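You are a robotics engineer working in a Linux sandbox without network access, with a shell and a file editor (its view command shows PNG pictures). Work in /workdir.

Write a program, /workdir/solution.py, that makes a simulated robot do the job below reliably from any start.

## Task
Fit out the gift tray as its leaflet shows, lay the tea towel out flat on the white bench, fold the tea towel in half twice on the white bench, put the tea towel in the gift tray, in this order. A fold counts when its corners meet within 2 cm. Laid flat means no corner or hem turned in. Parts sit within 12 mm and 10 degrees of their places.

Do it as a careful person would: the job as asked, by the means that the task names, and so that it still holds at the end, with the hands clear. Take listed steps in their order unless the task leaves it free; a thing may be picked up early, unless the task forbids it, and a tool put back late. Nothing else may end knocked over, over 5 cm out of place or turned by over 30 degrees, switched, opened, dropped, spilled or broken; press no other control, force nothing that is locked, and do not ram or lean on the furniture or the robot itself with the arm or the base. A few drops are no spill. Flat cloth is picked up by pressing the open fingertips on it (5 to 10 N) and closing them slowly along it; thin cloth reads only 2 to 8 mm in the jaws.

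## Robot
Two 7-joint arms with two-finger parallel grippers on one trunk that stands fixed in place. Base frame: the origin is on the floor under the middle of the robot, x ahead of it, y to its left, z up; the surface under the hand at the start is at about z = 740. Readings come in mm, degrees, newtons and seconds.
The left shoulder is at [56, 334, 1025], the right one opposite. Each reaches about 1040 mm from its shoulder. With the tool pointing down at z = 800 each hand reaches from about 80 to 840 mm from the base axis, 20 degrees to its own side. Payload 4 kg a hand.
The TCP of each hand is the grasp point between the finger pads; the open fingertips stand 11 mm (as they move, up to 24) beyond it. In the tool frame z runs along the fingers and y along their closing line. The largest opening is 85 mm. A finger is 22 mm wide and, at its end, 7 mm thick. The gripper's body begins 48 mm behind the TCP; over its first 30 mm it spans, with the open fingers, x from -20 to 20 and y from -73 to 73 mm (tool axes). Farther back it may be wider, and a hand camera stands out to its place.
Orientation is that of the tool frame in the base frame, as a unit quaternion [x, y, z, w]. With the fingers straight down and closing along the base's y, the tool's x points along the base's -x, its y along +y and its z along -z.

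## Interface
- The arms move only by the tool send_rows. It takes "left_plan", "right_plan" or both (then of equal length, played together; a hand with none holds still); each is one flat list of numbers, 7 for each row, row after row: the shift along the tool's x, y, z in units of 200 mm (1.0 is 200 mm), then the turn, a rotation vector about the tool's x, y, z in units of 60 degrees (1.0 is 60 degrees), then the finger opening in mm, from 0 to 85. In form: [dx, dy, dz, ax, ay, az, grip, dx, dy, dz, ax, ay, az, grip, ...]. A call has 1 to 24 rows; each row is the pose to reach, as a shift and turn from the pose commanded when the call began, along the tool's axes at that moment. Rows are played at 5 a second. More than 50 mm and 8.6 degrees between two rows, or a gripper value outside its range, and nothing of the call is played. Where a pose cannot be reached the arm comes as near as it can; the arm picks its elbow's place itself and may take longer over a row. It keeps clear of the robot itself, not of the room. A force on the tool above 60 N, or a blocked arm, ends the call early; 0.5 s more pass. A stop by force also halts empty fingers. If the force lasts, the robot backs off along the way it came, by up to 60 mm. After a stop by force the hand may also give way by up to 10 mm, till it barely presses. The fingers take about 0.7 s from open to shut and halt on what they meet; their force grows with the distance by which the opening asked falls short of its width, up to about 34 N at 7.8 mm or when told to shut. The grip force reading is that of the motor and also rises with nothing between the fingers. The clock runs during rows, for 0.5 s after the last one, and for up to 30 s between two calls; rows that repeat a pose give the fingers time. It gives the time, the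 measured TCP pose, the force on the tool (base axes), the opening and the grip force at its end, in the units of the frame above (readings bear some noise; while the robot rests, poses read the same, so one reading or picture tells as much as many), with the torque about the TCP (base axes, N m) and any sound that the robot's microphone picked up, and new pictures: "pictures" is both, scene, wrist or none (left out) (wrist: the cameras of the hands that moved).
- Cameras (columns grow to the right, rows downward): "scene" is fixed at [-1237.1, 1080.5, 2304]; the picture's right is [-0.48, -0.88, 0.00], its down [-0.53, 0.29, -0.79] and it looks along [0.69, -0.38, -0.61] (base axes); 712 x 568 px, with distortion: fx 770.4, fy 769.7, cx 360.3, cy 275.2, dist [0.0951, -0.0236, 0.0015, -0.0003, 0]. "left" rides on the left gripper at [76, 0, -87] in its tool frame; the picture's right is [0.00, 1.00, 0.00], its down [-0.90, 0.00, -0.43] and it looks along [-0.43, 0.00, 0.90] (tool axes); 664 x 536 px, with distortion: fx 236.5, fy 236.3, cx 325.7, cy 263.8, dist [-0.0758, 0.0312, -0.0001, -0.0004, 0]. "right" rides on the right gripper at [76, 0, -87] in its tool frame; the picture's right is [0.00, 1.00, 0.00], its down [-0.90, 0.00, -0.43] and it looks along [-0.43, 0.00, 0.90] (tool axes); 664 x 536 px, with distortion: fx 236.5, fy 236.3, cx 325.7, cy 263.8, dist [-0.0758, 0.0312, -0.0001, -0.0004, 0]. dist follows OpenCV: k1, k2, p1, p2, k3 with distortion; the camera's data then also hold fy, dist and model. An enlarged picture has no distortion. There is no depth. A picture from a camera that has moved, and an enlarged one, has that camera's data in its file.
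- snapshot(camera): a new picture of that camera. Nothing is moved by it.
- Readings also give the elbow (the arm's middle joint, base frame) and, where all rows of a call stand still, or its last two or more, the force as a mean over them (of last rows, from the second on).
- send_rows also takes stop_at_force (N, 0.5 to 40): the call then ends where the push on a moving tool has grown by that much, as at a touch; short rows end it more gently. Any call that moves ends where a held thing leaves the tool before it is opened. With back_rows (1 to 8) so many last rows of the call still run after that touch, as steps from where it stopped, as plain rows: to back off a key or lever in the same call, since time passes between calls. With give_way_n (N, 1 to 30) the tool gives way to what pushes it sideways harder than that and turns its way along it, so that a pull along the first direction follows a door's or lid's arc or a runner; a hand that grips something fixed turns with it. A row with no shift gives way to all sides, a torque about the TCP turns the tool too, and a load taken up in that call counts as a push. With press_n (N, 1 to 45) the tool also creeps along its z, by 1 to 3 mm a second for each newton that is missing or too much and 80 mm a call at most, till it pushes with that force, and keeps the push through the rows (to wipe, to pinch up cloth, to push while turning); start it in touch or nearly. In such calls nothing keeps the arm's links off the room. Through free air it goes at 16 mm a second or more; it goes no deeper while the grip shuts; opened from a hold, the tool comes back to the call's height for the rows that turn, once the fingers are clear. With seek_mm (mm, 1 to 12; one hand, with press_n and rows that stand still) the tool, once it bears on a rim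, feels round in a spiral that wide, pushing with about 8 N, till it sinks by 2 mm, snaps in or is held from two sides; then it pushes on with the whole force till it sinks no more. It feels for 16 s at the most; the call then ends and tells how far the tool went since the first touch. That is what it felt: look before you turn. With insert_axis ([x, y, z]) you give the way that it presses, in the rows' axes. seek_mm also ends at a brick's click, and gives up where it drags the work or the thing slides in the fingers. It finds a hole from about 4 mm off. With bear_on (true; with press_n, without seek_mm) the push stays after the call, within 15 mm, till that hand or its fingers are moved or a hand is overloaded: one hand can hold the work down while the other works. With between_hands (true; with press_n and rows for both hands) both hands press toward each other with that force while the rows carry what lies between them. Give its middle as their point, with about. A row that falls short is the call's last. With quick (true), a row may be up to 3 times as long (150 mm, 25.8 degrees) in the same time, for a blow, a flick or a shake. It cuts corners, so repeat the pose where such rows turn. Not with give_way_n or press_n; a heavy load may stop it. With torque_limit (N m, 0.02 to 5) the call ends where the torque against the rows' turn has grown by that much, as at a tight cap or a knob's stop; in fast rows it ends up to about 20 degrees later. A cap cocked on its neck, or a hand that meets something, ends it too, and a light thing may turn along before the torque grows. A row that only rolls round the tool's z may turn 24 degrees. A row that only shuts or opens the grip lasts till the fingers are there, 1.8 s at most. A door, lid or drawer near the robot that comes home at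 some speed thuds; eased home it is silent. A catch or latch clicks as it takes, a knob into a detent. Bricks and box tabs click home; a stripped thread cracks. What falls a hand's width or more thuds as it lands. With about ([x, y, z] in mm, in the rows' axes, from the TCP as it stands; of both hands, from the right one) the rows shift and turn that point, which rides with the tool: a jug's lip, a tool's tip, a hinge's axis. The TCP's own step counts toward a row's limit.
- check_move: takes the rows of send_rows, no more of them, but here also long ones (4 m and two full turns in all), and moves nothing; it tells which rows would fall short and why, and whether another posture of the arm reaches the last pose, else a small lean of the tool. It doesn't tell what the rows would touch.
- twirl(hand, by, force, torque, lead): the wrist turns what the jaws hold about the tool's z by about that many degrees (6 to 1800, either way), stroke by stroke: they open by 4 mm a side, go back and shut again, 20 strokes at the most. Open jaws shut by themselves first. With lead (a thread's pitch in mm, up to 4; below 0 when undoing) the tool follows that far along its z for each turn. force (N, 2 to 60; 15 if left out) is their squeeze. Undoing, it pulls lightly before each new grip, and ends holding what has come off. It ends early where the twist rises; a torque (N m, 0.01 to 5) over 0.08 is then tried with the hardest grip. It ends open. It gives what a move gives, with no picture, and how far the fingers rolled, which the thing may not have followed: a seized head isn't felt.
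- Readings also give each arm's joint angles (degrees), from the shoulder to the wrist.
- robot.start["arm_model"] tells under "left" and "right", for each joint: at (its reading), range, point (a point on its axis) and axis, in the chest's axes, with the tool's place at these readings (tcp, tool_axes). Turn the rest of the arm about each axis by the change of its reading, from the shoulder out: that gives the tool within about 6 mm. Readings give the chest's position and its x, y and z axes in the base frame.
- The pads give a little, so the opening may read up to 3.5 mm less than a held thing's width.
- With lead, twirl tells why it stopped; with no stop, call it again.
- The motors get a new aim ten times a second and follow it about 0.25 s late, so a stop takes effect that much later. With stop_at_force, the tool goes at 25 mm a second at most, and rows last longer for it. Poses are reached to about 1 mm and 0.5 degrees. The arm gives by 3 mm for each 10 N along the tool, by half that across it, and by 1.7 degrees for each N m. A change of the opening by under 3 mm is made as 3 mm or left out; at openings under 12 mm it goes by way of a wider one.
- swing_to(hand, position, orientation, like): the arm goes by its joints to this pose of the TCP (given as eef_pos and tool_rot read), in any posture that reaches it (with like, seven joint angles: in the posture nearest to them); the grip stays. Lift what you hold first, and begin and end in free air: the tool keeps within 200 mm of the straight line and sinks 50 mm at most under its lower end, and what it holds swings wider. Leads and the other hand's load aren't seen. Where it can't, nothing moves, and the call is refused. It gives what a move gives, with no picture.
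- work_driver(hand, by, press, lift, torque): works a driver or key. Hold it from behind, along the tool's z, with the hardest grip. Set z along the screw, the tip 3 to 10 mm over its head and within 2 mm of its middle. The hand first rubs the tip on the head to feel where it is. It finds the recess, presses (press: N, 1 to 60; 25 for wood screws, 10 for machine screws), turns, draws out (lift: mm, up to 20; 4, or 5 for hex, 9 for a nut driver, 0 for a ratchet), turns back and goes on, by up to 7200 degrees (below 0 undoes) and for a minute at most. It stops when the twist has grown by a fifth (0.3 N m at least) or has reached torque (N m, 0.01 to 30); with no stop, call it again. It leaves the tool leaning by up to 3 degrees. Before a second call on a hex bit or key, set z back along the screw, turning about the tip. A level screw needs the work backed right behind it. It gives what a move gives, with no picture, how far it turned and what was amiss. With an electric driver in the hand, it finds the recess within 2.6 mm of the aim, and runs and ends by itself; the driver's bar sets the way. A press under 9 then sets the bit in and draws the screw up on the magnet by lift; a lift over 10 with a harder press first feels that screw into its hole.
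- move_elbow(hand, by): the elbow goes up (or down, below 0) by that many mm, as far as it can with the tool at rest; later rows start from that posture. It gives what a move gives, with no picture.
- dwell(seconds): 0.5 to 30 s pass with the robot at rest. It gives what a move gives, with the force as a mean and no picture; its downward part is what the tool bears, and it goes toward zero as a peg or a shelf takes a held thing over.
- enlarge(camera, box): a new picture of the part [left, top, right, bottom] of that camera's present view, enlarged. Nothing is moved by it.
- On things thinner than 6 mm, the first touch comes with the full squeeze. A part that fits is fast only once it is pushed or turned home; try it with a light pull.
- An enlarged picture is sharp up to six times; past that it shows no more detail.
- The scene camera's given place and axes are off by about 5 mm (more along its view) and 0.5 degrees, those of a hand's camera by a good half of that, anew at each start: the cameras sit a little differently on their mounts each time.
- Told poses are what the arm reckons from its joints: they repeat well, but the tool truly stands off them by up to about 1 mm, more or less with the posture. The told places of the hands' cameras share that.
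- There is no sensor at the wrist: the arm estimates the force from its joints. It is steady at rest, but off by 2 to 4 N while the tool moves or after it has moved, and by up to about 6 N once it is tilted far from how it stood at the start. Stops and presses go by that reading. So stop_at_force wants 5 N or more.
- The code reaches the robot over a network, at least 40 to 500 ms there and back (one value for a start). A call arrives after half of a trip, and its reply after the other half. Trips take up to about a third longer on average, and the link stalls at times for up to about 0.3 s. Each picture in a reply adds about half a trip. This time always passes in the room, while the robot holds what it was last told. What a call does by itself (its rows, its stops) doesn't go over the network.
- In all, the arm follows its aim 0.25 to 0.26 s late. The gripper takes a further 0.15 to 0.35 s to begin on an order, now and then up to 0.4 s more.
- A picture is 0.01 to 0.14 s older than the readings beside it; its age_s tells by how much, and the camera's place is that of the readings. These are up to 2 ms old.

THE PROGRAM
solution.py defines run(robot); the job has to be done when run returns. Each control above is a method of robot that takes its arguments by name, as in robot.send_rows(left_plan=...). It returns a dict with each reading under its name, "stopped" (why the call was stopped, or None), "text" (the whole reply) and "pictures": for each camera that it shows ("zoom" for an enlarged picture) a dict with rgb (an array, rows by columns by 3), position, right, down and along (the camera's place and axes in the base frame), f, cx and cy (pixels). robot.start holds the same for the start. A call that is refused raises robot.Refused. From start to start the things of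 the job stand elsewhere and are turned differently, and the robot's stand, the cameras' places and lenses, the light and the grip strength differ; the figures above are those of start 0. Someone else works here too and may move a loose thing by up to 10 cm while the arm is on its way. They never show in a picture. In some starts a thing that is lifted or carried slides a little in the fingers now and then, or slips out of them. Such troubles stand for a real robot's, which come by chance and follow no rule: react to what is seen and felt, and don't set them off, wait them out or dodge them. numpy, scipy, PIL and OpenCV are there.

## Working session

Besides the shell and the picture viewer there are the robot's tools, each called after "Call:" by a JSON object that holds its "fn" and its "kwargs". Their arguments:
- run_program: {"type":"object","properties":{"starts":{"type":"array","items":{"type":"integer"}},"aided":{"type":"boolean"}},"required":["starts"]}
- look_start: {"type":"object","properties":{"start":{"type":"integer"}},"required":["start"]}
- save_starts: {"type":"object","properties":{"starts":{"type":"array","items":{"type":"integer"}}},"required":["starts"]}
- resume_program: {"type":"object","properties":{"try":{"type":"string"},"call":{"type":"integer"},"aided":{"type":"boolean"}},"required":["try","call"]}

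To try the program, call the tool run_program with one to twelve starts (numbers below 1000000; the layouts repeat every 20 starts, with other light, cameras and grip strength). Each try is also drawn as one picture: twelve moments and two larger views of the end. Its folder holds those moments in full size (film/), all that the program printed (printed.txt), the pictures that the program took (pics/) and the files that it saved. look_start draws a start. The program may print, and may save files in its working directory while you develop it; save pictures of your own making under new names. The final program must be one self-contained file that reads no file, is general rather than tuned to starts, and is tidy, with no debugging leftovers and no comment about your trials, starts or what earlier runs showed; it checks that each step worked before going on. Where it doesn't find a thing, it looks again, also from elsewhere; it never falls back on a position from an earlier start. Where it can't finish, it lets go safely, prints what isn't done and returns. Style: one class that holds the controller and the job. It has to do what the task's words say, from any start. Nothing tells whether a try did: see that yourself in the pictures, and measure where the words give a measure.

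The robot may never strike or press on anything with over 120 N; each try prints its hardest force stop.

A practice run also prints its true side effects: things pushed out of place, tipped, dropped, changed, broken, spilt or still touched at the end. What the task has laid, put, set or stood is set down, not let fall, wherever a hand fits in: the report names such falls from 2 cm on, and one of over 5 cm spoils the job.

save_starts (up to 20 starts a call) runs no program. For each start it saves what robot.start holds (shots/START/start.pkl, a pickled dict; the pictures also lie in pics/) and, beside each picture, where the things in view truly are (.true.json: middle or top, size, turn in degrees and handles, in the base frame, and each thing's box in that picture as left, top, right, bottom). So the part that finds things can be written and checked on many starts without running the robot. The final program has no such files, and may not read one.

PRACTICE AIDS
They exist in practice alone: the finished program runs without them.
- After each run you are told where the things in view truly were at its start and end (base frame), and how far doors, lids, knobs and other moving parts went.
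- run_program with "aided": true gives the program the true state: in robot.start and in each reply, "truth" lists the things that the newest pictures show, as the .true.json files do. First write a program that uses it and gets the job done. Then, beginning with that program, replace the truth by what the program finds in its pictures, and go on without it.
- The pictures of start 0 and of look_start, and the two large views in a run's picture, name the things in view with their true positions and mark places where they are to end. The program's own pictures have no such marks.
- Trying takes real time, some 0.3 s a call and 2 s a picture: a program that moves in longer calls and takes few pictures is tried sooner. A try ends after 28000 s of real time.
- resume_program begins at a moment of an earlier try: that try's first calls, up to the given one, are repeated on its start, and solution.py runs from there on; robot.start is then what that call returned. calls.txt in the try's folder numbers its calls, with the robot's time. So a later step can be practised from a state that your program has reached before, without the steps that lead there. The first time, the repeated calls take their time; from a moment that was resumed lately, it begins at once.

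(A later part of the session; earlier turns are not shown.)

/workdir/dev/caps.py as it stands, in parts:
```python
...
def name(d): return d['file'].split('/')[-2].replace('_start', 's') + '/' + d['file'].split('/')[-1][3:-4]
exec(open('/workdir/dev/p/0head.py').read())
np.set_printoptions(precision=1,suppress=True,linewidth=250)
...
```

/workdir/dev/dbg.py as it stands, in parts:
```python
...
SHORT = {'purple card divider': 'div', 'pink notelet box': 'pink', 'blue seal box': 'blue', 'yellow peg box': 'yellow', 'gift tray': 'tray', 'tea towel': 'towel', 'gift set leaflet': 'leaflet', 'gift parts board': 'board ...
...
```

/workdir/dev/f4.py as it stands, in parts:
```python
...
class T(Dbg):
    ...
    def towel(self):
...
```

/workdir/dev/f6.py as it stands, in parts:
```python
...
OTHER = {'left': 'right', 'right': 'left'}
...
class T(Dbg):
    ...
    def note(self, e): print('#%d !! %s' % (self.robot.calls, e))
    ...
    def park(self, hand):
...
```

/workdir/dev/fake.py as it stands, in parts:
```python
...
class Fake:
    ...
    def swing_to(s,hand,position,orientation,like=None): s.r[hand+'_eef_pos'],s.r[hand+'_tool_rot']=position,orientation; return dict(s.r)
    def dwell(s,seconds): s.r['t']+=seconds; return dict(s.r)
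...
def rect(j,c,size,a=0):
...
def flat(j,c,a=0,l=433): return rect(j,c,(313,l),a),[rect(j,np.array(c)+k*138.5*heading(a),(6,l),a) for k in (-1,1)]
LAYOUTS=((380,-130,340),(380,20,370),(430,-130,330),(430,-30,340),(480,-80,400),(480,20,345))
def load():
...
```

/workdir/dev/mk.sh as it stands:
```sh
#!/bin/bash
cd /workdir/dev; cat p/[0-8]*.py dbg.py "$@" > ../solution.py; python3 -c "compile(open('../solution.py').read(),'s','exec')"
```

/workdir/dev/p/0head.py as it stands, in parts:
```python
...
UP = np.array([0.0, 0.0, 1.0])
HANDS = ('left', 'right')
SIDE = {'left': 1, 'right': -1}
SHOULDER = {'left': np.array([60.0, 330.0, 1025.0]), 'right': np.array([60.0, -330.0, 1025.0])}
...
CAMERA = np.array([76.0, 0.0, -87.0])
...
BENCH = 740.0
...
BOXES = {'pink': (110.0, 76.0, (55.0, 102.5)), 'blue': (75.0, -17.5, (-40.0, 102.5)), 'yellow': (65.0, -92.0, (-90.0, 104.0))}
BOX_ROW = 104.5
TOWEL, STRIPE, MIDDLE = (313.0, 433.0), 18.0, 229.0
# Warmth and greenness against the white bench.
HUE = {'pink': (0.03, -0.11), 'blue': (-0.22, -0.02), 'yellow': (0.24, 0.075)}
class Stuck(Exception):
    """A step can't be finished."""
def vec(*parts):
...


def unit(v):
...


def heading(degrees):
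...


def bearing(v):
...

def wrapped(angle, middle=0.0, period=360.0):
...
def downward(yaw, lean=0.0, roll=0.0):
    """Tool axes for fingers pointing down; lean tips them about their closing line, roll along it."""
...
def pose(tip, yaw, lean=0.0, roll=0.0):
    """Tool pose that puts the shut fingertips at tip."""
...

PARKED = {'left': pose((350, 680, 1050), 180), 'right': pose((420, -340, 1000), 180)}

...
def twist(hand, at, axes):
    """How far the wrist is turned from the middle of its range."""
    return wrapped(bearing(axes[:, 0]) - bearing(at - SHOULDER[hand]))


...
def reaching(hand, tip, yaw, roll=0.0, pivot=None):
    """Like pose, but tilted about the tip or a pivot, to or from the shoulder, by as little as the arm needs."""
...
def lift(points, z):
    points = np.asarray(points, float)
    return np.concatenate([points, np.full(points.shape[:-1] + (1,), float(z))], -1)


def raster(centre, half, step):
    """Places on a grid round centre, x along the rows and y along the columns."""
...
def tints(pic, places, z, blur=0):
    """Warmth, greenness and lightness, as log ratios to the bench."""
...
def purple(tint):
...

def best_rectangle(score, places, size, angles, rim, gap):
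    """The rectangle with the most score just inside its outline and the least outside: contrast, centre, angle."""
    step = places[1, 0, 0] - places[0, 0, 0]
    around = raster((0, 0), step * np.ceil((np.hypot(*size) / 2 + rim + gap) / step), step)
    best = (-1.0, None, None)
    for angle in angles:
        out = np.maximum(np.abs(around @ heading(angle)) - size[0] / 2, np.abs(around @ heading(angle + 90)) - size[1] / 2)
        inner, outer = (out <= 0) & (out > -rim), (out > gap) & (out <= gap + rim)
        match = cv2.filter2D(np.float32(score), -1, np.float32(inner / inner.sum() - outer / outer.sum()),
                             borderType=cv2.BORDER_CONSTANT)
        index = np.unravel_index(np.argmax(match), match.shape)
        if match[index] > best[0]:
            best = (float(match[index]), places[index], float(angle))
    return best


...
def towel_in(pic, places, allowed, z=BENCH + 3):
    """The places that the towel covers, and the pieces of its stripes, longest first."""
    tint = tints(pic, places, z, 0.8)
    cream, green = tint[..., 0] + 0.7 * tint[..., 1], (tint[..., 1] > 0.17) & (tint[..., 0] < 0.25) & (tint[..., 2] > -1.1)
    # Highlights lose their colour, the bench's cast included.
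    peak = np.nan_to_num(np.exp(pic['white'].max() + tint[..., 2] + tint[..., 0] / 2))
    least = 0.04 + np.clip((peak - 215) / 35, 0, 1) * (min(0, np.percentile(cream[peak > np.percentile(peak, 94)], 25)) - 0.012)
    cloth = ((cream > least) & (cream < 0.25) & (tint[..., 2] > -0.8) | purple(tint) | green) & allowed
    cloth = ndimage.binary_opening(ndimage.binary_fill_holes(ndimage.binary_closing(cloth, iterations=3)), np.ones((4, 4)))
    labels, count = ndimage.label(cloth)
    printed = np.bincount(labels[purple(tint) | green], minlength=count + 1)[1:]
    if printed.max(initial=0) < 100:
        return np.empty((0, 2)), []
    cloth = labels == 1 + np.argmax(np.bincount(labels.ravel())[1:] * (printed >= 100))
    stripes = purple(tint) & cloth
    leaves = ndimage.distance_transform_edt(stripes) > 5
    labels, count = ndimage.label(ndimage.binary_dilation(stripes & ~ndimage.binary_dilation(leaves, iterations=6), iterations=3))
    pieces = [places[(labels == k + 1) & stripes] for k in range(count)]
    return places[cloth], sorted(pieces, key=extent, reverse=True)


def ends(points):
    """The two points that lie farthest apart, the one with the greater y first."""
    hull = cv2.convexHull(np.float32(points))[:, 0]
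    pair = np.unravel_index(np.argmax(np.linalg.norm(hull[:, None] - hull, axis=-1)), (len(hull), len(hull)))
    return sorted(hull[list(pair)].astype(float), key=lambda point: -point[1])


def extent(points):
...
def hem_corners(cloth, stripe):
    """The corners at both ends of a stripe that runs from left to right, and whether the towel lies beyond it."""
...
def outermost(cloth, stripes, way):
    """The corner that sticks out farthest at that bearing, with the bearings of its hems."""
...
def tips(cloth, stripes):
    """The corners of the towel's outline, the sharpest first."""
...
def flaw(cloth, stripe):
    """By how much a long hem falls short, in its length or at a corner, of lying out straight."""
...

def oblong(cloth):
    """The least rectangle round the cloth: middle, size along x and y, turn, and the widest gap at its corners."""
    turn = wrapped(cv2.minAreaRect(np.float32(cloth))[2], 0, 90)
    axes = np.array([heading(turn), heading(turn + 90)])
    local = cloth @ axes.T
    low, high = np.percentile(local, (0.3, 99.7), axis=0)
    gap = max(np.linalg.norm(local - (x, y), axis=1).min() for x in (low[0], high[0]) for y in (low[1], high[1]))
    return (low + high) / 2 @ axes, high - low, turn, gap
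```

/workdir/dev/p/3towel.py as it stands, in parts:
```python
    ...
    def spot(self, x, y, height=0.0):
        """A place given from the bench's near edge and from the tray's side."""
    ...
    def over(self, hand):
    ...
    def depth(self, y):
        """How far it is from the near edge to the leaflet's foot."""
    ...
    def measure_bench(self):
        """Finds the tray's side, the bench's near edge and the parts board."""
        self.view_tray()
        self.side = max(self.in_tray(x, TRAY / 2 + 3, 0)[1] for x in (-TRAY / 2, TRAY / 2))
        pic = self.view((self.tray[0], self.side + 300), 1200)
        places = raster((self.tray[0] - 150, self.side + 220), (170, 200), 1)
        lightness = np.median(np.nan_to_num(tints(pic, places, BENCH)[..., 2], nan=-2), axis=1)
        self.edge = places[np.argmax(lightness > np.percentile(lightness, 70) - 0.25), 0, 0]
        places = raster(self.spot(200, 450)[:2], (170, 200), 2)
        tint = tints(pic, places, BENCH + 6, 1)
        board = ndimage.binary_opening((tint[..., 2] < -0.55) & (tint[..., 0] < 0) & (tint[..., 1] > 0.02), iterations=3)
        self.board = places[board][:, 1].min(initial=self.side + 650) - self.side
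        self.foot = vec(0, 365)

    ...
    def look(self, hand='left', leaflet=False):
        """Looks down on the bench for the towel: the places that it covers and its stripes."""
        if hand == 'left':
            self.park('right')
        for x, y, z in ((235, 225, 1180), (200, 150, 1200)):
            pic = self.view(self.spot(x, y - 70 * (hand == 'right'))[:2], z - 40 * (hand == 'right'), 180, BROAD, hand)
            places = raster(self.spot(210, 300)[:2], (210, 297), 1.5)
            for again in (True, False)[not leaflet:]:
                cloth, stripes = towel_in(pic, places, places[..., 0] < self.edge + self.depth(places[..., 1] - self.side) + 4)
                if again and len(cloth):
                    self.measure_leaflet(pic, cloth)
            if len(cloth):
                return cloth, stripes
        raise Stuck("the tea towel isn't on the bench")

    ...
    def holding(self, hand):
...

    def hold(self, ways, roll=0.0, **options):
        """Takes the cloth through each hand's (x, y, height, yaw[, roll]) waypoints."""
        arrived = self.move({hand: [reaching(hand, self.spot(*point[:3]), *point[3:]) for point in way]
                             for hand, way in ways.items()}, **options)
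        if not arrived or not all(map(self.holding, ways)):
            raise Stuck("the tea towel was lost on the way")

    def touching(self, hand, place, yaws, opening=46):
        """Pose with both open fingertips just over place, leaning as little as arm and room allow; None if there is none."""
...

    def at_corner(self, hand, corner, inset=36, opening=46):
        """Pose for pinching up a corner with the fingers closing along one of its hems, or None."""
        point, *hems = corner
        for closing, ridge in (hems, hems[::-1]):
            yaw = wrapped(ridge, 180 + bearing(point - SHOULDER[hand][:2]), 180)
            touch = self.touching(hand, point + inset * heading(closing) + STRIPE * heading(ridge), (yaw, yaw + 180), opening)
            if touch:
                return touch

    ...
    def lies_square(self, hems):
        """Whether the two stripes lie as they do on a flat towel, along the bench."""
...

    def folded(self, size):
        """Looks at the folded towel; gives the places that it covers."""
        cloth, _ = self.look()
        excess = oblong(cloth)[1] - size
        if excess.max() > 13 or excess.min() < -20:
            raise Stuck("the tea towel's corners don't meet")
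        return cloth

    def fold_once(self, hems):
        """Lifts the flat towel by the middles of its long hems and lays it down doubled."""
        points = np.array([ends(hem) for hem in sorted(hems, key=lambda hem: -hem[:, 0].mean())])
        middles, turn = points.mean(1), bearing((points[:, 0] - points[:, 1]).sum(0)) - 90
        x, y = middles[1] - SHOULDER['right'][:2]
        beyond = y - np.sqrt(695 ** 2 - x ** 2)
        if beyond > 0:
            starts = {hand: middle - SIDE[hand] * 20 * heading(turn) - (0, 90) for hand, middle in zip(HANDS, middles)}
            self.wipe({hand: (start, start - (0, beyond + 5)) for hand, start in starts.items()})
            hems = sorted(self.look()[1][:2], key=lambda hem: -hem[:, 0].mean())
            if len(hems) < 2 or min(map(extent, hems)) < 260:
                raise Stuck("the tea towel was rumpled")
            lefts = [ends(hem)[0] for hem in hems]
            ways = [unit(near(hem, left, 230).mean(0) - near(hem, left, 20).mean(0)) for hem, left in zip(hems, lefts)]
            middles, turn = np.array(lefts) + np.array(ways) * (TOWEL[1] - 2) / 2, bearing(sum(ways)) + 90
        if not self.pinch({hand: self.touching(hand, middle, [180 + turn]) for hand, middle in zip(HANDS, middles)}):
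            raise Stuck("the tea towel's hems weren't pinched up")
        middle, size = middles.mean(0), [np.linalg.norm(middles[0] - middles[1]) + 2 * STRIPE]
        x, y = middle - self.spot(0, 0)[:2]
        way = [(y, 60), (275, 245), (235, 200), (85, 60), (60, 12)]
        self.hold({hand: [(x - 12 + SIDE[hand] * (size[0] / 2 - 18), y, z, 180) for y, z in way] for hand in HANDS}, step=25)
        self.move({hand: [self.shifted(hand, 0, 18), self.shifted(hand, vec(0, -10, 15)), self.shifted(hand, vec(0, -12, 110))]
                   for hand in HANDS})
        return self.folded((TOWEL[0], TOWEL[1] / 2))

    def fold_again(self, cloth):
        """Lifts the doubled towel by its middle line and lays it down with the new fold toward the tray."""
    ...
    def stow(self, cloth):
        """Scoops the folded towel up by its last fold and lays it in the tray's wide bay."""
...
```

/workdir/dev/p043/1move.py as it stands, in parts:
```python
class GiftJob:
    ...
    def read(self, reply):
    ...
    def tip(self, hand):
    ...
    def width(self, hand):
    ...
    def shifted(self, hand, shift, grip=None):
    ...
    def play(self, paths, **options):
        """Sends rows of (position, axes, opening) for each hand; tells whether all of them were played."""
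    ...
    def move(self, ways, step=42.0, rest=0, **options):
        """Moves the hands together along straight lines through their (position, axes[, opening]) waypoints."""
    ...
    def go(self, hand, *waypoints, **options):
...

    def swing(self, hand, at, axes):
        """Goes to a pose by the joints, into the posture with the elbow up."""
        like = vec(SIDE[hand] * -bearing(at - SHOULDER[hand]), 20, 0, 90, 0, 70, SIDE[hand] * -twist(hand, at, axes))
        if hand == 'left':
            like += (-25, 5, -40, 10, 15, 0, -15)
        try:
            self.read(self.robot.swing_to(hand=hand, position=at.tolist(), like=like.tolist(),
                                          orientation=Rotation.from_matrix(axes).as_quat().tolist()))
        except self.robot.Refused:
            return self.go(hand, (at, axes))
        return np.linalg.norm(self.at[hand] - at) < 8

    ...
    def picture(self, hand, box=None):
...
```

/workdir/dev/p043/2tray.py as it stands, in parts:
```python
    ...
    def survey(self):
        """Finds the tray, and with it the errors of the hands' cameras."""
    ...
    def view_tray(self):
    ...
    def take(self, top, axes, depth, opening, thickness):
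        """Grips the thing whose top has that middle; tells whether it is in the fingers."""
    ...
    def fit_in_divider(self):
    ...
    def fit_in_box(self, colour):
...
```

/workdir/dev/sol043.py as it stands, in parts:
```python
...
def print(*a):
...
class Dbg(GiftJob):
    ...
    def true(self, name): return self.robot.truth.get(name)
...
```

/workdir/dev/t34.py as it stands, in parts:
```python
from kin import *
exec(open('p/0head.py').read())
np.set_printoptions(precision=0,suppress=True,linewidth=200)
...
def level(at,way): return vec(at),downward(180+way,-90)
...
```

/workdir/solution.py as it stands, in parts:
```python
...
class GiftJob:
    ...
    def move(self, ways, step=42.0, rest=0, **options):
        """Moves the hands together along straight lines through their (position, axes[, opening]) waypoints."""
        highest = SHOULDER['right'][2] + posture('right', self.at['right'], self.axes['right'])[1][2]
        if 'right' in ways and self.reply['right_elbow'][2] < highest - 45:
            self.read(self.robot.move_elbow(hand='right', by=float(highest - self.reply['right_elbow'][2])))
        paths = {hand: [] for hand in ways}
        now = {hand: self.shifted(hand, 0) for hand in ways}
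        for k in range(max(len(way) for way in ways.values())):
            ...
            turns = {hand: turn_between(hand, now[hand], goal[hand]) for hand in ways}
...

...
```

```bash
cd /workdir/dev; cp -r p p048; python3 - <<'E'
import re
h=open('p/0head.py').read()
h=h.replace('''TOWEL, STRIPE, MIDDLE = (313.0, 433.0), 18.0, 229.0
''','''TOWEL, STRIPE = (313.0, 433.0), 18.0
# For each hand: where the towel hangs from it, its joints there, and the bearing and joints of the hand that reaches for it.
HANGING = {'left': ((520, 330), (-75, 30, -140, 75, 75, 85, 50), 55, (55, 30, 0, 130, 0, -70, 0)),
           'right': ((520, 200), (49, 15, 0, 50, 0, 40, 90), -65, (-90, 62, -65, 113, -35, 58, 125))}
EYE, HIGHEST = 1005.0, 1525.0
''')
h=h.replace('''PARKED = {''','''def level(at, way, back=0.0):
    """Pose with the fingers level and the camera above them, that far short of at."""
    return at - back * vec(heading(way), 0), downward(180 + way, -90)


PARKED = {''')
h=h.replace('''    return wrapped(bearing(axes[:, 0]) - bearing(at - SHOULDER[hand]))''','''    return wrapped(bearing((axes[0, 0] - axes[1, 1], axes[1, 0] + axes[0, 1])) - bearing(at - SHOULDER[hand]))''')
h=h.replace('''    points = np.asarray(points, float)
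    return np.concatenate([points, np.full(points.shape[:-1] + (1,), float(z))], -1)''','''    return np.concatenate([points, np.broadcast_to(z, points.shape[:-1])[..., None]], -1)''')
h=h.replace('''def best_rectangle(''','''def green(tint):
    return (tint[..., 1] > 0.17) & (tint[..., 0] < 0.25) & (tint[..., 2] > -1.1)


def best_rectangle(''',1)
h=h.replace('''    cream, green = tint[..., 0] + 0.7 * tint[..., 1], (tint[..., 1] > 0.17) & (tint[..., 0] < 0.25) & (tint[..., 2] > -1.1)''','''    cream, dyed = tint[..., 0] + 0.7 * tint[..., 1], purple(tint) | green(tint)''')
h=h.replace('''(tint[..., 2] > -0.8) | purple(tint) | green) & allowed''','''(tint[..., 2] > -0.8) | dyed) & allowed''')
h=h.replace('''labels[purple(tint) | green]''','''labels[dyed]''')
h=h.replace('''def ends(points):''','''def hanging_tip(pic, place, way):
    """Where the hanging towel's lowest point shows on the upright plane through place; None if it hangs too high."""
    aside, z = np.moveaxis(raster((0, EYE + 48), (180, 44), 1), -1, 0)
    places = place + aside[..., None] * heading(way + 90)
    tint = tints(pic, places, z, 1.5)
    cream = np.nan_to_num(tint[..., 0] + 0.7 * tint[..., 1])
    labels, _ = ndimage.label(ndimage.binary_opening((cream > np.percentile(cream, 30) + 0.055) | purple(tint) | green(tint), np.ones((3, 3))))
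    cloth = np.isin(labels, labels[labels[:, -1] > 0, -1])
    if cloth.sum() < 60:
        return None
    lowest = z[cloth].min()
    lobes, _ = ndimage.label(cloth & (z < lowest + 10))
    return vec(places[lobes == lobes[cloth & (z == lowest)][0]].mean(0), lowest)


def crossing(eyes, points):
    """Where the lines of sight from the eyes through the points meet."""
    across = [np.eye(3) - np.outer(*[unit(point - eye)] * 2) for eye, point in zip(eyes, points)]
    return np.linalg.solve(sum(across), sum(matrix @ eye for matrix, eye in zip(across, eyes)))


def ends(points):''')
open('p/0head.py','w').write(h)

m=open('p/1move.py').read()
m=m.replace("""        if 'right' in ways and self.reply['right_elbow'][2] < highest - 45:""","""        if 'right' in ways and self.axes['right'][2, 2] < -0.7 and self.reply['right_elbow'][2] < highest - 45:""")
m=m.replace('''    def swing(self, hand, at, axes):
        """Goes to a pose by the joints, into the posture with the elbow up."""
        like = vec(SIDE[hand] * -bearing(at - SHOULDER[hand]), 20, 0, 90, 0, 70, SIDE[hand] * -twist(hand, at, axes))
        if hand == 'left':
            like += (-25, 5, -40, 10, 15, 0, -15)
        try:
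            self.read(self.robot.swing_to(hand=hand, position=at.tolist(), like=like.tolist(),''','''    def swing(self, hand, at, axes, like=None):
        """Goes to a pose by the joints, into the posture like that or else the one with the elbow up."""
        if like is None:
            like = vec(SIDE[hand] * -bearing(at - SHOULDER[hand]), 20, 0, 90, 0, 70, SIDE[hand] * -twist(hand, at, axes))
            like += vec(-25, 5, -40, 10, 15, 0, -15) * (hand == 'left')
        try:
            self.read(self.robot.swing_to(hand=hand, position=at.tolist(), like=vec(like).tolist(),''')
open('p/1move.py','w').write(m)
E
sed -i "s/^SIDE = {'left': 1, 'right': -1}/SIDE, OTHER = {'left': 1, 'right': -1}, {'left': 'right', 'right': 'left'}/" p/0head.py
python3 - <<'E'
t=open('/workdir/dev/p/3towel.py').read()
a=t.index('    def at_corner('); b=t.index('    def folded(')
new='''    def at_corner(self, hand, corner, opening=46):
        """Pose for pinching up a corner with the fingers closing along its first hem, or None."""
        point, closing, ridge = corner
        yaw = wrapped(ridge, 180 + bearing(point - SHOULDER[hand][:2]), 180)
        for inset in opening / 2 + vec(13, 23, 33):
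            touch = self.touching(hand, point + inset * heading(closing) + STRIPE * heading(ridge), (yaw, yaw + 180), opening)
            if touch:
                return touch

    def pinch(self, poses):
        """Pinches up the cloth under each hand's pose; tells whether all hands hold it."""
        if not all(poses.values()):
            raise Stuck("the tea towel lies out of reach")
        if self.move({hand: [(at + 75 * UP, axes, opening), (at - 6 * axes[:, 2], axes)] for hand, (at, axes, opening) in poses.items()}):
            self.play({hand: [self.shifted(hand, 0, poses[hand][2] * share) for share in (1, 1, 1, 1, 0.75, 0.5, 0.25, 0, 0)]
                       for hand in poses}, press_n=7)
        self.yaw.update({hand: bearing(self.axes[hand][:, 1]) - 90 for hand in poses})
        return all(map(self.holding, poses))

    def pinch_corners(self, corners):
        for opening in (46, 58):
            if self.pinch({hand: self.at_corner(hand, corner, opening) for hand, corner in corners.items()}):
                return
            corners = {hand: corner for hand, corner in corners.items() if not self.holding(hand)}
            self.release(*corners)
        raise Stuck("a corner of the tea towel wasn't pinched up")

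    def release(self, *hands, opening=36):
        self.move({hand: [self.shifted(hand, 0, opening)] * 2 + [self.shifted(hand, 15 * UP), self.shifted(hand, 90 * UP)]
                   for hand in hands})

    def put_down(self):
        """Sets down on the bench whatever the hands still hold, and takes them away."""
        self.move({hand: [self.shifted(hand, UP * max(0, 120 - self.over(hand)[2]), 0 if self.holding(hand) else 36)] for hand in HANDS})
        hands = [hand for hand in HANDS if self.holding(hand)]
        for hand in HANDS:
            if hand not in hands and self.axes[hand][2, 2] > -0.4:
                self.go(hand, self.shifted(hand, 150 * UP))
                self.swing(hand, *self.abreast(hand, 270))
            if hand not in hands and (hand == 'right' or hands):
                self.park(hand)
        if hands:
            ys = {'left': min(330, 100 + self.apart()), 'right': 100} if len(hands) > 1 else {'left': 260, 'right': 180}
            self.move({hand: [reaching(hand, self.spot(170, ys[hand], height), 180) for height in (380, 30)] for hand in hands})
            self.release(*hands)

    def apart(self):
        return np.linalg.norm(self.tip('left') - self.tip('right'))

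    def stretch(self, most):
        """Draws the hands apart till the cloth between them is taut; tells how far apart they may be."""
        middle, line = (self.tip('left') + self.tip('right')) / 2, unit(self.tip('left') - self.tip('right'))
        pulls, span = [], self.apart()
        while True:
            pulls.append((vec(self.reply['right_wrist_force']) - self.reply['left_wrist_force']) @ line / 2)
            if pulls[-1] - min(pulls) > 2.7 or span > most or not all(map(self.holding, HANDS)):
                return span - 7
            span += 8
            self.move({hand: [self.shifted(hand, middle + SIDE[hand] * span / 2 * line - self.tip(hand))] for hand in HANDS}, rest=1)

    def draw_pair(self, way, y, span, **options):
        """Takes the middle of the line between the hands through (x, height) waypoints."""
        self.hold({hand: [(x, y + SIDE[hand] * span / 2, height, self.yaw[hand]) for x, height in way] for hand in HANDS}, **options)

    def settle(self):
        self.read(self.robot.dwell(seconds=1.5))

    # Getting hold of a long hem

    def abreast(self, hand, out=140):
        return reaching(hand, vec(480, 275 + SIDE[hand] * out, 1280), FACING[hand])

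    def lift_heap(self, cloth, stripes):
        """Pinches up with the left hand the sharpest corner that it can get at, or else any part of the towel."""
        corners = [(point, *hems[::order]) for point, *hems in tips(cloth, stripes) for order in (1, -1)
                   if point[0] < self.edge + self.depth(point[1] - self.side) - 25]
        inner = cloth[np.argsort(np.linalg.norm(cloth - self.spot(165, 230)[:2], axis=1))[::300]]
        corners += [(point - (STRIPE, 30), 90, 0) for point in inner]
        self.pinch_corners({'left': next((corner for corner in corners if self.at_corner('left', corner)), corners[0])})
        self.hold({'left': [(*self.over('left')[:2], 100, self.yaw['left'])]})
        self.go('left', self.abreast('left'))

    def lowest_point(self, holder):
        """Brings the hanging towel's lowest point to the height of the other hand's camera and finds it from two sides."""
        hand, (place, _, way, _) = OTHER[holder], HANGING[holder]
        eyes, points, aside = [], [], 55
        for _ in range(9):
            self.go(hand, level(vec(place + aside * heading(way + 90), EYE - CAMERA[0]), way, 280 + CAMERA[2]), rest=2)
            if not self.holding(holder):
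                break
            pic = self.picture(hand)
            point = hanging_tip(pic, place, way)
            rise = min(-80 if point is None else 45 if point[2] < EYE + 8 else EYE + 32 - point[2], HIGHEST - self.tip(holder)[2])
            if point is None or abs(rise) > 24 and not points:
                eyes, points = [], []
                self.go(holder, self.shifted(holder, rise * UP), step=25)
                continue
            eyes, points, aside = eyes[-1:] + [pic['position']], points[-1:] + [point], -aside
            if len(points) == 2 and np.linalg.norm(crossing(eyes, points)[:2] - place) < 170:
                return crossing(eyes, points)
        raise Stuck("the hanging tea towel's lowest corner wasn't seen")

    def take_lowest(self, holder, height):
        """Lets the towel hang from one hand and grips its lowest corner with the other; tells how far down that was."""
        hand, (place, holding, way, reaching_for) = OTHER[holder], HANGING[holder]
        self.go(hand, (*self.abreast(hand, 270), 85))
        self.swing(hand, *level(vec(place, 1090), way, 200), reaching_for)
        yaw = 180 + bearing(place - SHOULDER[holder][:2]) - 90 * SIDE[holder]
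        self.swing(holder, *pose(vec(place, height), yaw, 0, 75 * SIDE[holder]), holding)
        self.settle()
        for _ in range(3):
            corner = self.lowest_point(holder) + 20 * UP
            self.go(hand, level(corner - 55 * UP, way, 60), level(corner - 30 * UP, way, 10), level(corner, way, -4), step=25, rest=1)
            self.play({hand: [self.shifted(hand, 0, 0)] * 5})
            if self.holding(hand):
                length = np.linalg.norm(self.at['left'] - self.at['right'])
                self.move({hand: [self.abreast(hand)] for hand in HANDS})
                return length
            self.go(hand, self.shifted(hand, -60 * UP, 85))
        raise Stuck("the hanging tea towel's lowest corner wasn't gripped")

    def take_diagonal(self):
        """Goes hand after hand to the lowest corner till the hands hold opposite corners; tells how far these are apart."""
        holder = 'left'
        for count in range(5):
            length = self.take_lowest(holder, HIGHEST if count else 1450)
            if not all(map(self.holding, HANDS)):
                break
            if count and length > 445 - 10 * count:
                return length
            self.play({holder: [self.shifted(holder, 0, 60)] * 4})
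            holder = OTHER[holder]
        raise Stuck("opposite corners of the tea towel weren't found")

    def stripe_at(self, hand):
        """How long a piece of stripe shows beside the corner in that hand."""
        places = raster(self.tip(hand)[:2] + (90, -110 * SIDE[hand]), 100, 1.5)
        return max(map(extent, towel_in(self.picture(hand), places, True, BENCH + 20)[1]), default=0)

    def take_hem(self, span):
        """Lays the towel down doubled along its diagonal; keeps the end that the upper long hem leads to and takes its other end."""
        far, self.yaw = min(325, self.depth(200), self.depth(370)) - 25, dict(FACING)
        self.draw_pair([(far, 310)], 35 + span / 2, span - 10, rest=2)
        span = self.stretch(500)
        self.draw_pair([(far, 262), (far - 60, 232), (45, 60)], 35 + span / 2, span, step=28)
        self.move({hand: [pose(self.spot(30, 35 + span * (hand == 'left'), 50), FACING[hand], -25)] for hand in HANDS}, rest=2)
        keeper = max(HANDS, key=self.stripe_at)
        hand = OTHER[keeper]
        self.hold({'left': [(25, 35 + span, 36, FACING['left'])], 'right': [(25, 35, 14, FACING['right'])]})
        self.release(hand)
        self.pinch_corners({hand: outermost(*self.look(hand, leaflet=True), 30 * SIDE[hand])})
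        return keeper

    # Laying the towel out

    def lay_by_hem(self, way, keeper=None):
        """Lets the towel hang from its held hem and lays it down, away from the robot (way 1) or toward it (-1)."""
        room, middle = min(self.depth(0), self.depth(TOWEL[1])), min(self.board + 19, 500) / 2 + 15 * SIDE.get(keeper, 0)
        turn = 90 - bearing(self.tip('left') - self.tip('right'))
        lifts = {hand: (*self.over(hand)[:2], 70, self.yaw[hand]) for hand in HANDS}
        self.yaw = {hand: FACING[hand] if hand == keeper else self.yaw[hand] + turn for hand in HANDS}
        start, span = -16 if way > 0 else min(room, 335) - 10, min(self.apart() - 5, 395)
        self.hold({hand: [lifts[hand], (170, middle + SIDE[hand] * span / 2, 375, self.yaw[hand])] for hand in HANDS}, rest=2)
        span = self.stretch(420)
        self.draw_pair([(start, 340)], middle, span, step=28)
        self.settle()
        if way > 0:
            # The free hem goes down past the bench's edge, so that it is drawn up onto the bench and can't turn in.
            end = min(room - 6, 335) - STRIPE
            self.draw_pair([(start, 255), (start + 70, 240), (end - 25, 45), (end, 24)], middle, span, step=28)
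        else:
            end = 10 if keeper else 25
            self.draw_pair([(start - 10, 317), (start - 95, 270), (end + 25, 45), (end, 24)], middle, span, step=28)
        poses = {hand: self.touching(hand, self.tip(hand)[:2] - (0, 9 * SIDE[hand]), [self.yaw[hand]], 40) for hand in HANDS}
        if not keeper and all(poses.values()) and self.move({hand: [(at - 3 * axes[:, 2], axes)] for hand, (at, axes, _) in poses.items()}):
            self.play({hand: [self.shifted(hand, vec(0, SIDE[hand] * out, 0), opening)
                              for opening, out in ((0, 0), (0, 0), (14, 0), (28, 4), (42, 10), (42, 18), (42, 24), (42, 26))]
                       for hand in HANDS}, press_n=4)
        self.release(*HANDS, opening=42)

    def spread(self):
        """Lays the towel out flat; gives its stripes."""
        lays = 0
        for count in range(16):
            cloth, stripes = self.look(leaflet=count < 2)
            hems = sorted((stripe for stripe in stripes[:2] if extent(stripe) > 280), key=lambda stripe: flaw(cloth, stripe))
            if len(hems) == 2 and flaw(cloth, hems[1]) < 8 and lies_square(hems):
                return hems
            try:
                for hem in hems * (lays < 4):
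                    corners, beyond = hem_corners(cloth, hem)
                    if flaw(cloth, hem) < 30 and all(self.at_corner(hand, corners[hand]) for hand in HANDS):
                        lays += 1
                        self.pinch_corners(corners)
                        self.lay_by_hem(-1 if beyond else 1)
                        break
                else:
                    lays = 0
                    self.lift_heap(cloth, stripes)
                    self.lay_by_hem(-1, self.take_hem(self.take_diagonal()))
            except Stuck as trouble:
                self.note(trouble)
                self.put_down()
        raise Stuck("the tea towel isn't laid flat")

    # Folding the towel and putting it away

'''
t=t[:a]+new+t[b:]
a=t.index("        x, y = middles[1] - SHOULDER['right'][:2]"); b=t.index("        if not self.pinch({hand: self.touching(hand, middle, [180 + turn])")
t=t[:a]+t[b:]
t=t.replace("self.touching(hand, middle, [180 + turn])","self.touching(hand, middle, turn + vec(180, 195, 205))")
t=t.replace("""        if hand == 'left':
            self.park('right')
        for x, y, z""","""        if hand == 'left' and not self.holding('right'):
            self.park('right')
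        for x, y, z""")
t=t.replace("def hold(self, ways, roll=0.0, **options)","def hold(self, ways, **options)")
t=t.replace("initial=self.side + 650","initial=self.side + 500")
open('/workdir/dev/p/3towel.py','w').write(t)
h=open('/workdir/dev/p/0head.py').read()
h=h.replace("EYE, HIGHEST = 1005.0, 1525.0\n","EYE, HIGHEST = 1005.0, 1525.0\nFACING = {'left': 120.0, 'right': 270.0}\n")
h=h.replace('''def oblong(cloth):''','''def lies_square(hems):
    """Whether the two stripes lie as they do on a flat towel, along the bench."""
    (a, b), (c, d) = map(ends, hems)
    widths = np.linalg.norm([a - c, b - d], axis=1)
    skew = np.linalg.norm(a - d) - np.linalg.norm(b - c)
    return widths.min() > TOWEL[0] - 2 * STRIPE - 11 and abs(skew) < 16 and abs(bearing(a - b) - 90) < 10


def oblong(cloth):''')
open('/workdir/dev/p/0head.py','w').write(h)
E
sed -n '/def fold_once/,/def fold_again/p' p/3towel.py
```

```text
    def fold_once(self, hems):
        """Lifts the flat towel by the middles of its long hems and lays it down doubled."""
        points = np.array([ends(hem) for hem in sorted(hems, key=lambda hem: -hem[:, 0].mean())])
        middles, turn = points.mean(1), bearing((points[:, 0] - points[:, 1]).sum(0)) - 90
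        if not self.pinch({hand: self.touching(hand, middle, turn + vec(180, 195, 205)) for hand, middle in zip(HANDS, middles)}):
            raise Stuck("the tea towel's hems weren't pinched up")
        middle, size = middles.mean(0), [np.linalg.norm(middles[0] - middles[1]) + 2 * STRIPE]
        x, y = middle - self.spot(0, 0)[:2]
        way = [(y, 60), (275, 245), (235, 200), (85, 60), (60, 12)]
        self.hold({hand: [(x - 12 + SIDE[hand] * (size[0] / 2 - 18), y, z, 180) for y, z in way] for hand in HANDS}, step=25)
        self.move({hand: [self.shifted(hand, 0, 18), self.shifted(hand, vec(0, -10, 15)), self.shifted(hand, vec(0, -12, 110))]
                   for hand in HANDS})
        return self.folded((TOWEL[0], TOWEL[1] / 2))

    def fold_again(self, cloth):
```

```bash
cd /workdir/dev; python3 - <<'E'
t=open('p/3towel.py').read()
t=t.replace('''        middle, size = middles.mean(0), [np.linalg.norm(middles[0] - middles[1]) + 2 * STRIPE]
        x, y = middle - self.spot(0, 0)[:2]
        way = [(y, 60), (275, 245), (235, 200), (85, 60), (60, 12)]
        self.hold({hand: [(x - 12 + SIDE[hand] * (size[0] / 2 - 18), y, z, 180) for y, z in way] for hand in HANDS}, step=25)
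''','''        (x, y), span = middles.mean(0) - self.spot(0, 0)[:2], np.linalg.norm(middles[0] - middles[1])
        way = [(y, 60), (275, 245), (235, 200), (85, 60), (60, 12)]
        self.hold({hand: [(x - 12 + SIDE[hand] * span / 2, y, z, self.yaw[hand] - turn) for y, z in way] for hand in HANDS}, step=25)
''')
open('p/3towel.py','w').write(t)
E
cat > f7.py <<'E'
T0, LIMIT = time.time(), 2700
def pairs(c): return [int(np.linalg.norm(c[i] - c[j])) for i, j in ((0, 1), (3, 2), (0, 3), (1, 2), (0, 2), (1, 3))]
def ints(a): return str(np.array(a).astype(int).tolist()).replace(' ', '')
class T(Dbg):
    fails = 0
    def note(self, e):
        print('#%d !! %s' % (self.robot.calls, e)); self.fails += 1
        if self.fails > 3: raise SystemExit
    def tc(self): return np.array(self.true('tea towel')['own_corners']) - self.spot(0, 0)
    def joints(self, h): return h[0] + ints(self.reply[h + '_joint angles'])
    def look(self, hand='left', leaflet=False):
        cloth, stripes = super().look(hand, leaflet); m, s, a, g = oblong(cloth); t = self.true('tea towel'); c = self.tc()
        print('#%d t%d look%s' % (self.robot.calls, self.robot.t, hand[0]), ints(s), 'a%.0f' % a, ['%d/%d' % (extent(p), flaw(cloth, p)) for p in stripes[:2] if extent(p) > 100], '|', t['lies_open'], ints(c), ints(pairs(c)))
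        return cloth, stripes
    def pinch(self, poses):
        r = super().pinch(poses)
        print('#%d   pinch' % self.robot.calls, *['%s %s y%d l%d w%.1f' % (h[0], ints(self.over(h)[:2]), self.yaw[h] % 360, np.degrees(np.arccos(min(1, -self.axes[h][2, 2]))), self.width(h)) for h in poses])
        return r
    def swing(self, hand, at, axes, like=None):
        r = super().swing(hand, at, axes, like)
        if not r or like is not None and np.abs(np.subtract(like, self.reply[hand + '_joint angles'])).max() > 35: print('      swing', r, self.joints(hand))
        return r
    def lowest_point(self, holder):
        try: p = super().lowest_point(holder)
        except Stuck as e:
            if not self.holding(holder): raise
            p = None
        c = self.tc() + self.spot(0, 0); low = c[np.argmin(c[:, 2])]
        print('#%d t%d  low' % (self.robot.calls, self.robot.t), holder[0], 'z%d' % self.tip(holder)[2], 'err', None if p is None else ints(p - low), ints(c - self.tip(holder)))
        return low if p is None or np.linalg.norm(p - low) > 60 else p
    def take_lowest(self, holder, height):
        r = super().take_lowest(holder, height)
        print('#%d   grab L%d' % (self.robot.calls, r), 'w%.1f' % self.width(OTHER[holder]), self.joints('left'), self.joints('right')); return r
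    def stripe_at(self, hand):
        r = super().stripe_at(hand); print('      stripe', hand[0], int(r), self.joints(hand)); return r
    def stretch(self, b):
        a = self.apart(); r = super().stretch(b); print('      stretch %d -> %d' % (a, r)); return r
    def lay_by_hem(self, way, keeper=None):
        print('      LAY', way, keeper); super().lay_by_hem(way, keeper)
    def towel(self):
        self.measure_bench(); print('bench', int(self.edge), int(self.side), self.board)
        for _ in range(3):
            hems = self.spread(); print('FLAT foot', self.foot * (100, 1))
            try:
                cloth = self.fold_once(hems); print('FOLD1')
                cloth = self.fold_again(cloth); print('FOLD2')
                self.stow(cloth); self.park('right'); self.view_tray(); print('STOWED', pairs(self.tc()), ints(self.tc() + self.spot(0, 0) - vec(self.tray, 744)))
                return
            except Stuck as e:
                self.note(e); self.put_down()
def run(robot):
    j = T(robot)
    try:
        j.survey(); j.fit_in_divider()
        for c in BOXES: j.fit_in_box(c)
    except Stuck as e: print('STUCK', e)
    tr = j.true('gift tray')
    print('END t', j.robot.t, tr['yaw'], *[(SHORT[n], ints(np.array(j.true(n)['centre']) - tr['centre']), j.true(n)['tilt']) for n in list(SHORT)[:4]])
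    try: j.towel()
    except Stuck as e: print('STUCK', e)
    except SystemExit: pass
E
./mk.sh f7.py
cat > t37.py <<'E'
from fake import *
import itertools
G=load()
for (tx,ty,depth),keep in itertools.product(LAYOUTS,HANDS):
    r=Fake(); j=G['T'](r)
    j.tray=vec(tx,ty); j.edge,j.side,j.board,j.foot=tx-199,ty+135,470,vec(0,depth)
    for h in HANDS: j.swing(h,*PARKED[h])
    r.truth=[dict(name='tea towel',centre=[0,0,0],own_corners=[[530,260,1040],[500,0,1200],[560,0,1100],[530,0,1350]],lies_open=.3,top_z=0,tilt=0,yaw=0)]; j.robot.take(dict(truth=r.truth))
    ap=(279,370) if keep=='right' else (279,205); a=36*SIDE[keep]*1
    tri=np.array([(25,35),(25,535),ap]); pts=raster((200,300),(200,290),2).reshape(-1,2); pts=pts[[cv2.pointPolygonTest(np.float32(tri),tuple(map(float,p)),False)>0 for p in pts[:]]] if 1 else 0
    k=vec(25,35) if keep=='right' else vec(25,535); d=unit(k-ap); n=heading(bearing(d)+90); n*=-np.sign(n[0])
    st=np.array([ap+d*s+n*(18+w) for s in range(0,400,2) for w in (-3,0,3)])
    O=j.spot(0,0)[:2]
    q=[(rect(j,(200,260),(150,150)),[]),(pts+O,[st+O]),flat(j,(150,240),l=415),(lambda f:(f[0],f[1][::-1]))(flat(j,(min(depth-160,170),240),l=415)),flat(j,(min(depth-160,184),245)),
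       (rect(j,(170,168),(313,216)),[]),(rect(j,(199,210),(216,156)),[])]
    def look(hand='left',leaflet=False):
        if hand=='left' and not j.holding('right'): j.park('right')
        j.go(hand,(*reaching(hand,j.spot(159,225-70*(hand=='right'),330-40*(hand=='right')),180),85)); return q.pop(0)
    j.look=look; j.stripe_at=lambda h:h==keep; j.measure_bench=lambda:0; j.view_tray=lambda:0
    def picture(hand,box=None): return dict(position=j.at[hand]+j.axes[hand]@CAMERA)
    j.picture=picture
    def ht(pic,place,way):
        h='left' if way>0 else 'right'; z=j.tip(h)[2]-(380 if h=='left' else 470); return vec(place,z) if z<1097 else None
    G['hanging_tip']=ht
    def note(e): print('NOTE',e)
    j.note=note
    G['GiftJob'].lowest_point; j.lowest_point=lambda h:G['GiftJob'].lowest_point(j,h)
    try: j.towel()
    except G['Stuck'] as e: print('STUCK',e)
    print(tx,ty,depth,keep,int(r.r['t']),len(q),*r.bad.items(),sep='\n    ' if 0 else ' ')
E
python3 t37.py
```

```text
380 -130 340 left 233 0 (('lowest_point:947', 'l'), (77, -90, [497, 330, 1423])) (('take_lowest:968', 'l'), (74, -88, [495, 335, 1414])) (('look:18', 'l'), (32, -35, [270, 352, 984]))
380 -130 340 right 233 0 (('lowest_point:947', 'l'), (77, -90, [497, 330, 1423])) (('take_lowest:968', 'l'), (74, -88, [495, 335, 1414])) (('look:18', 'l'), (34, -50, [270, 396, 981]))
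380 20 370 left 235 0 (('lowest_point:947', 'l'), (77, -90, [497, 330, 1423])) (('take_lowest:968', 'l'), (74, -88, [495, 335, 1414])) (('look:18', 'l'), (15, -63, [275, 490, 994]))
380 20 370 right 234 0 (('lowest_point:947', 'l'), (77, -90, [497, 330, 1423])) (('take_lowest:968', 'l'), (74, -88, [495, 335, 1414]))
430 -130 330 left 233 0 (('lowest_point:947', 'l'), (77, -90, [497, 330, 1423])) (('take_lowest:968', 'l'), (74, -88, [495, 335, 1414])) (('look:18', 'l'), (20, -23, [333, 327, 1006]))
430 -130 330 right 233 0 (('lowest_point:947', 'l'), (77, -90, [497, 330, 1423])) (('take_lowest:968', 'l'), (74, -88, [495, 335, 1414])) (('look:18', 'l'), (22, -41, [324, 382, 991]))
430 -30 340 left 234 0 (('lowest_point:947', 'l'), (77, -90, [497, 330, 1423])) (('take_lowest:968', 'l'), (74, -88, [495, 335, 1414])) (('look:18', 'l'), (15, -55, [317, 450, 985]))
430 -30 340 right 234 0 (('lowest_point:947', 'l'), (77, -90, [497, 330, 1423])) (('take_lowest:968', 'l'), (74, -88, [495, 335, 1414]))
480 -80 400 left 233 0 (('lowest_point:947', 'l'), (77, -90, [497, 330, 1423])) (('take_lowest:968', 'l'), (74, -88, [495, 335, 1414]))
480 -80 400 right 233 0 (('lowest_point:947', 'l'), (77, -90, [497, 330, 1423])) (('take_lowest:968', 'l'), (74, -88, [495, 335, 1414]))
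480 20 345 left 234 0 (('lowest_point:947', 'l'), (77, -90, [497, 330, 1423])) (('take_lowest:968', 'l'), (74, -88, [495, 335, 1414]))
480 20 345 right 234 0 (('lowest_point:947', 'l'), (77, -90, [497, 330, 1423])) (('take_lowest:968', 'l'), (74, -88, [495, 335, 1414]))
```

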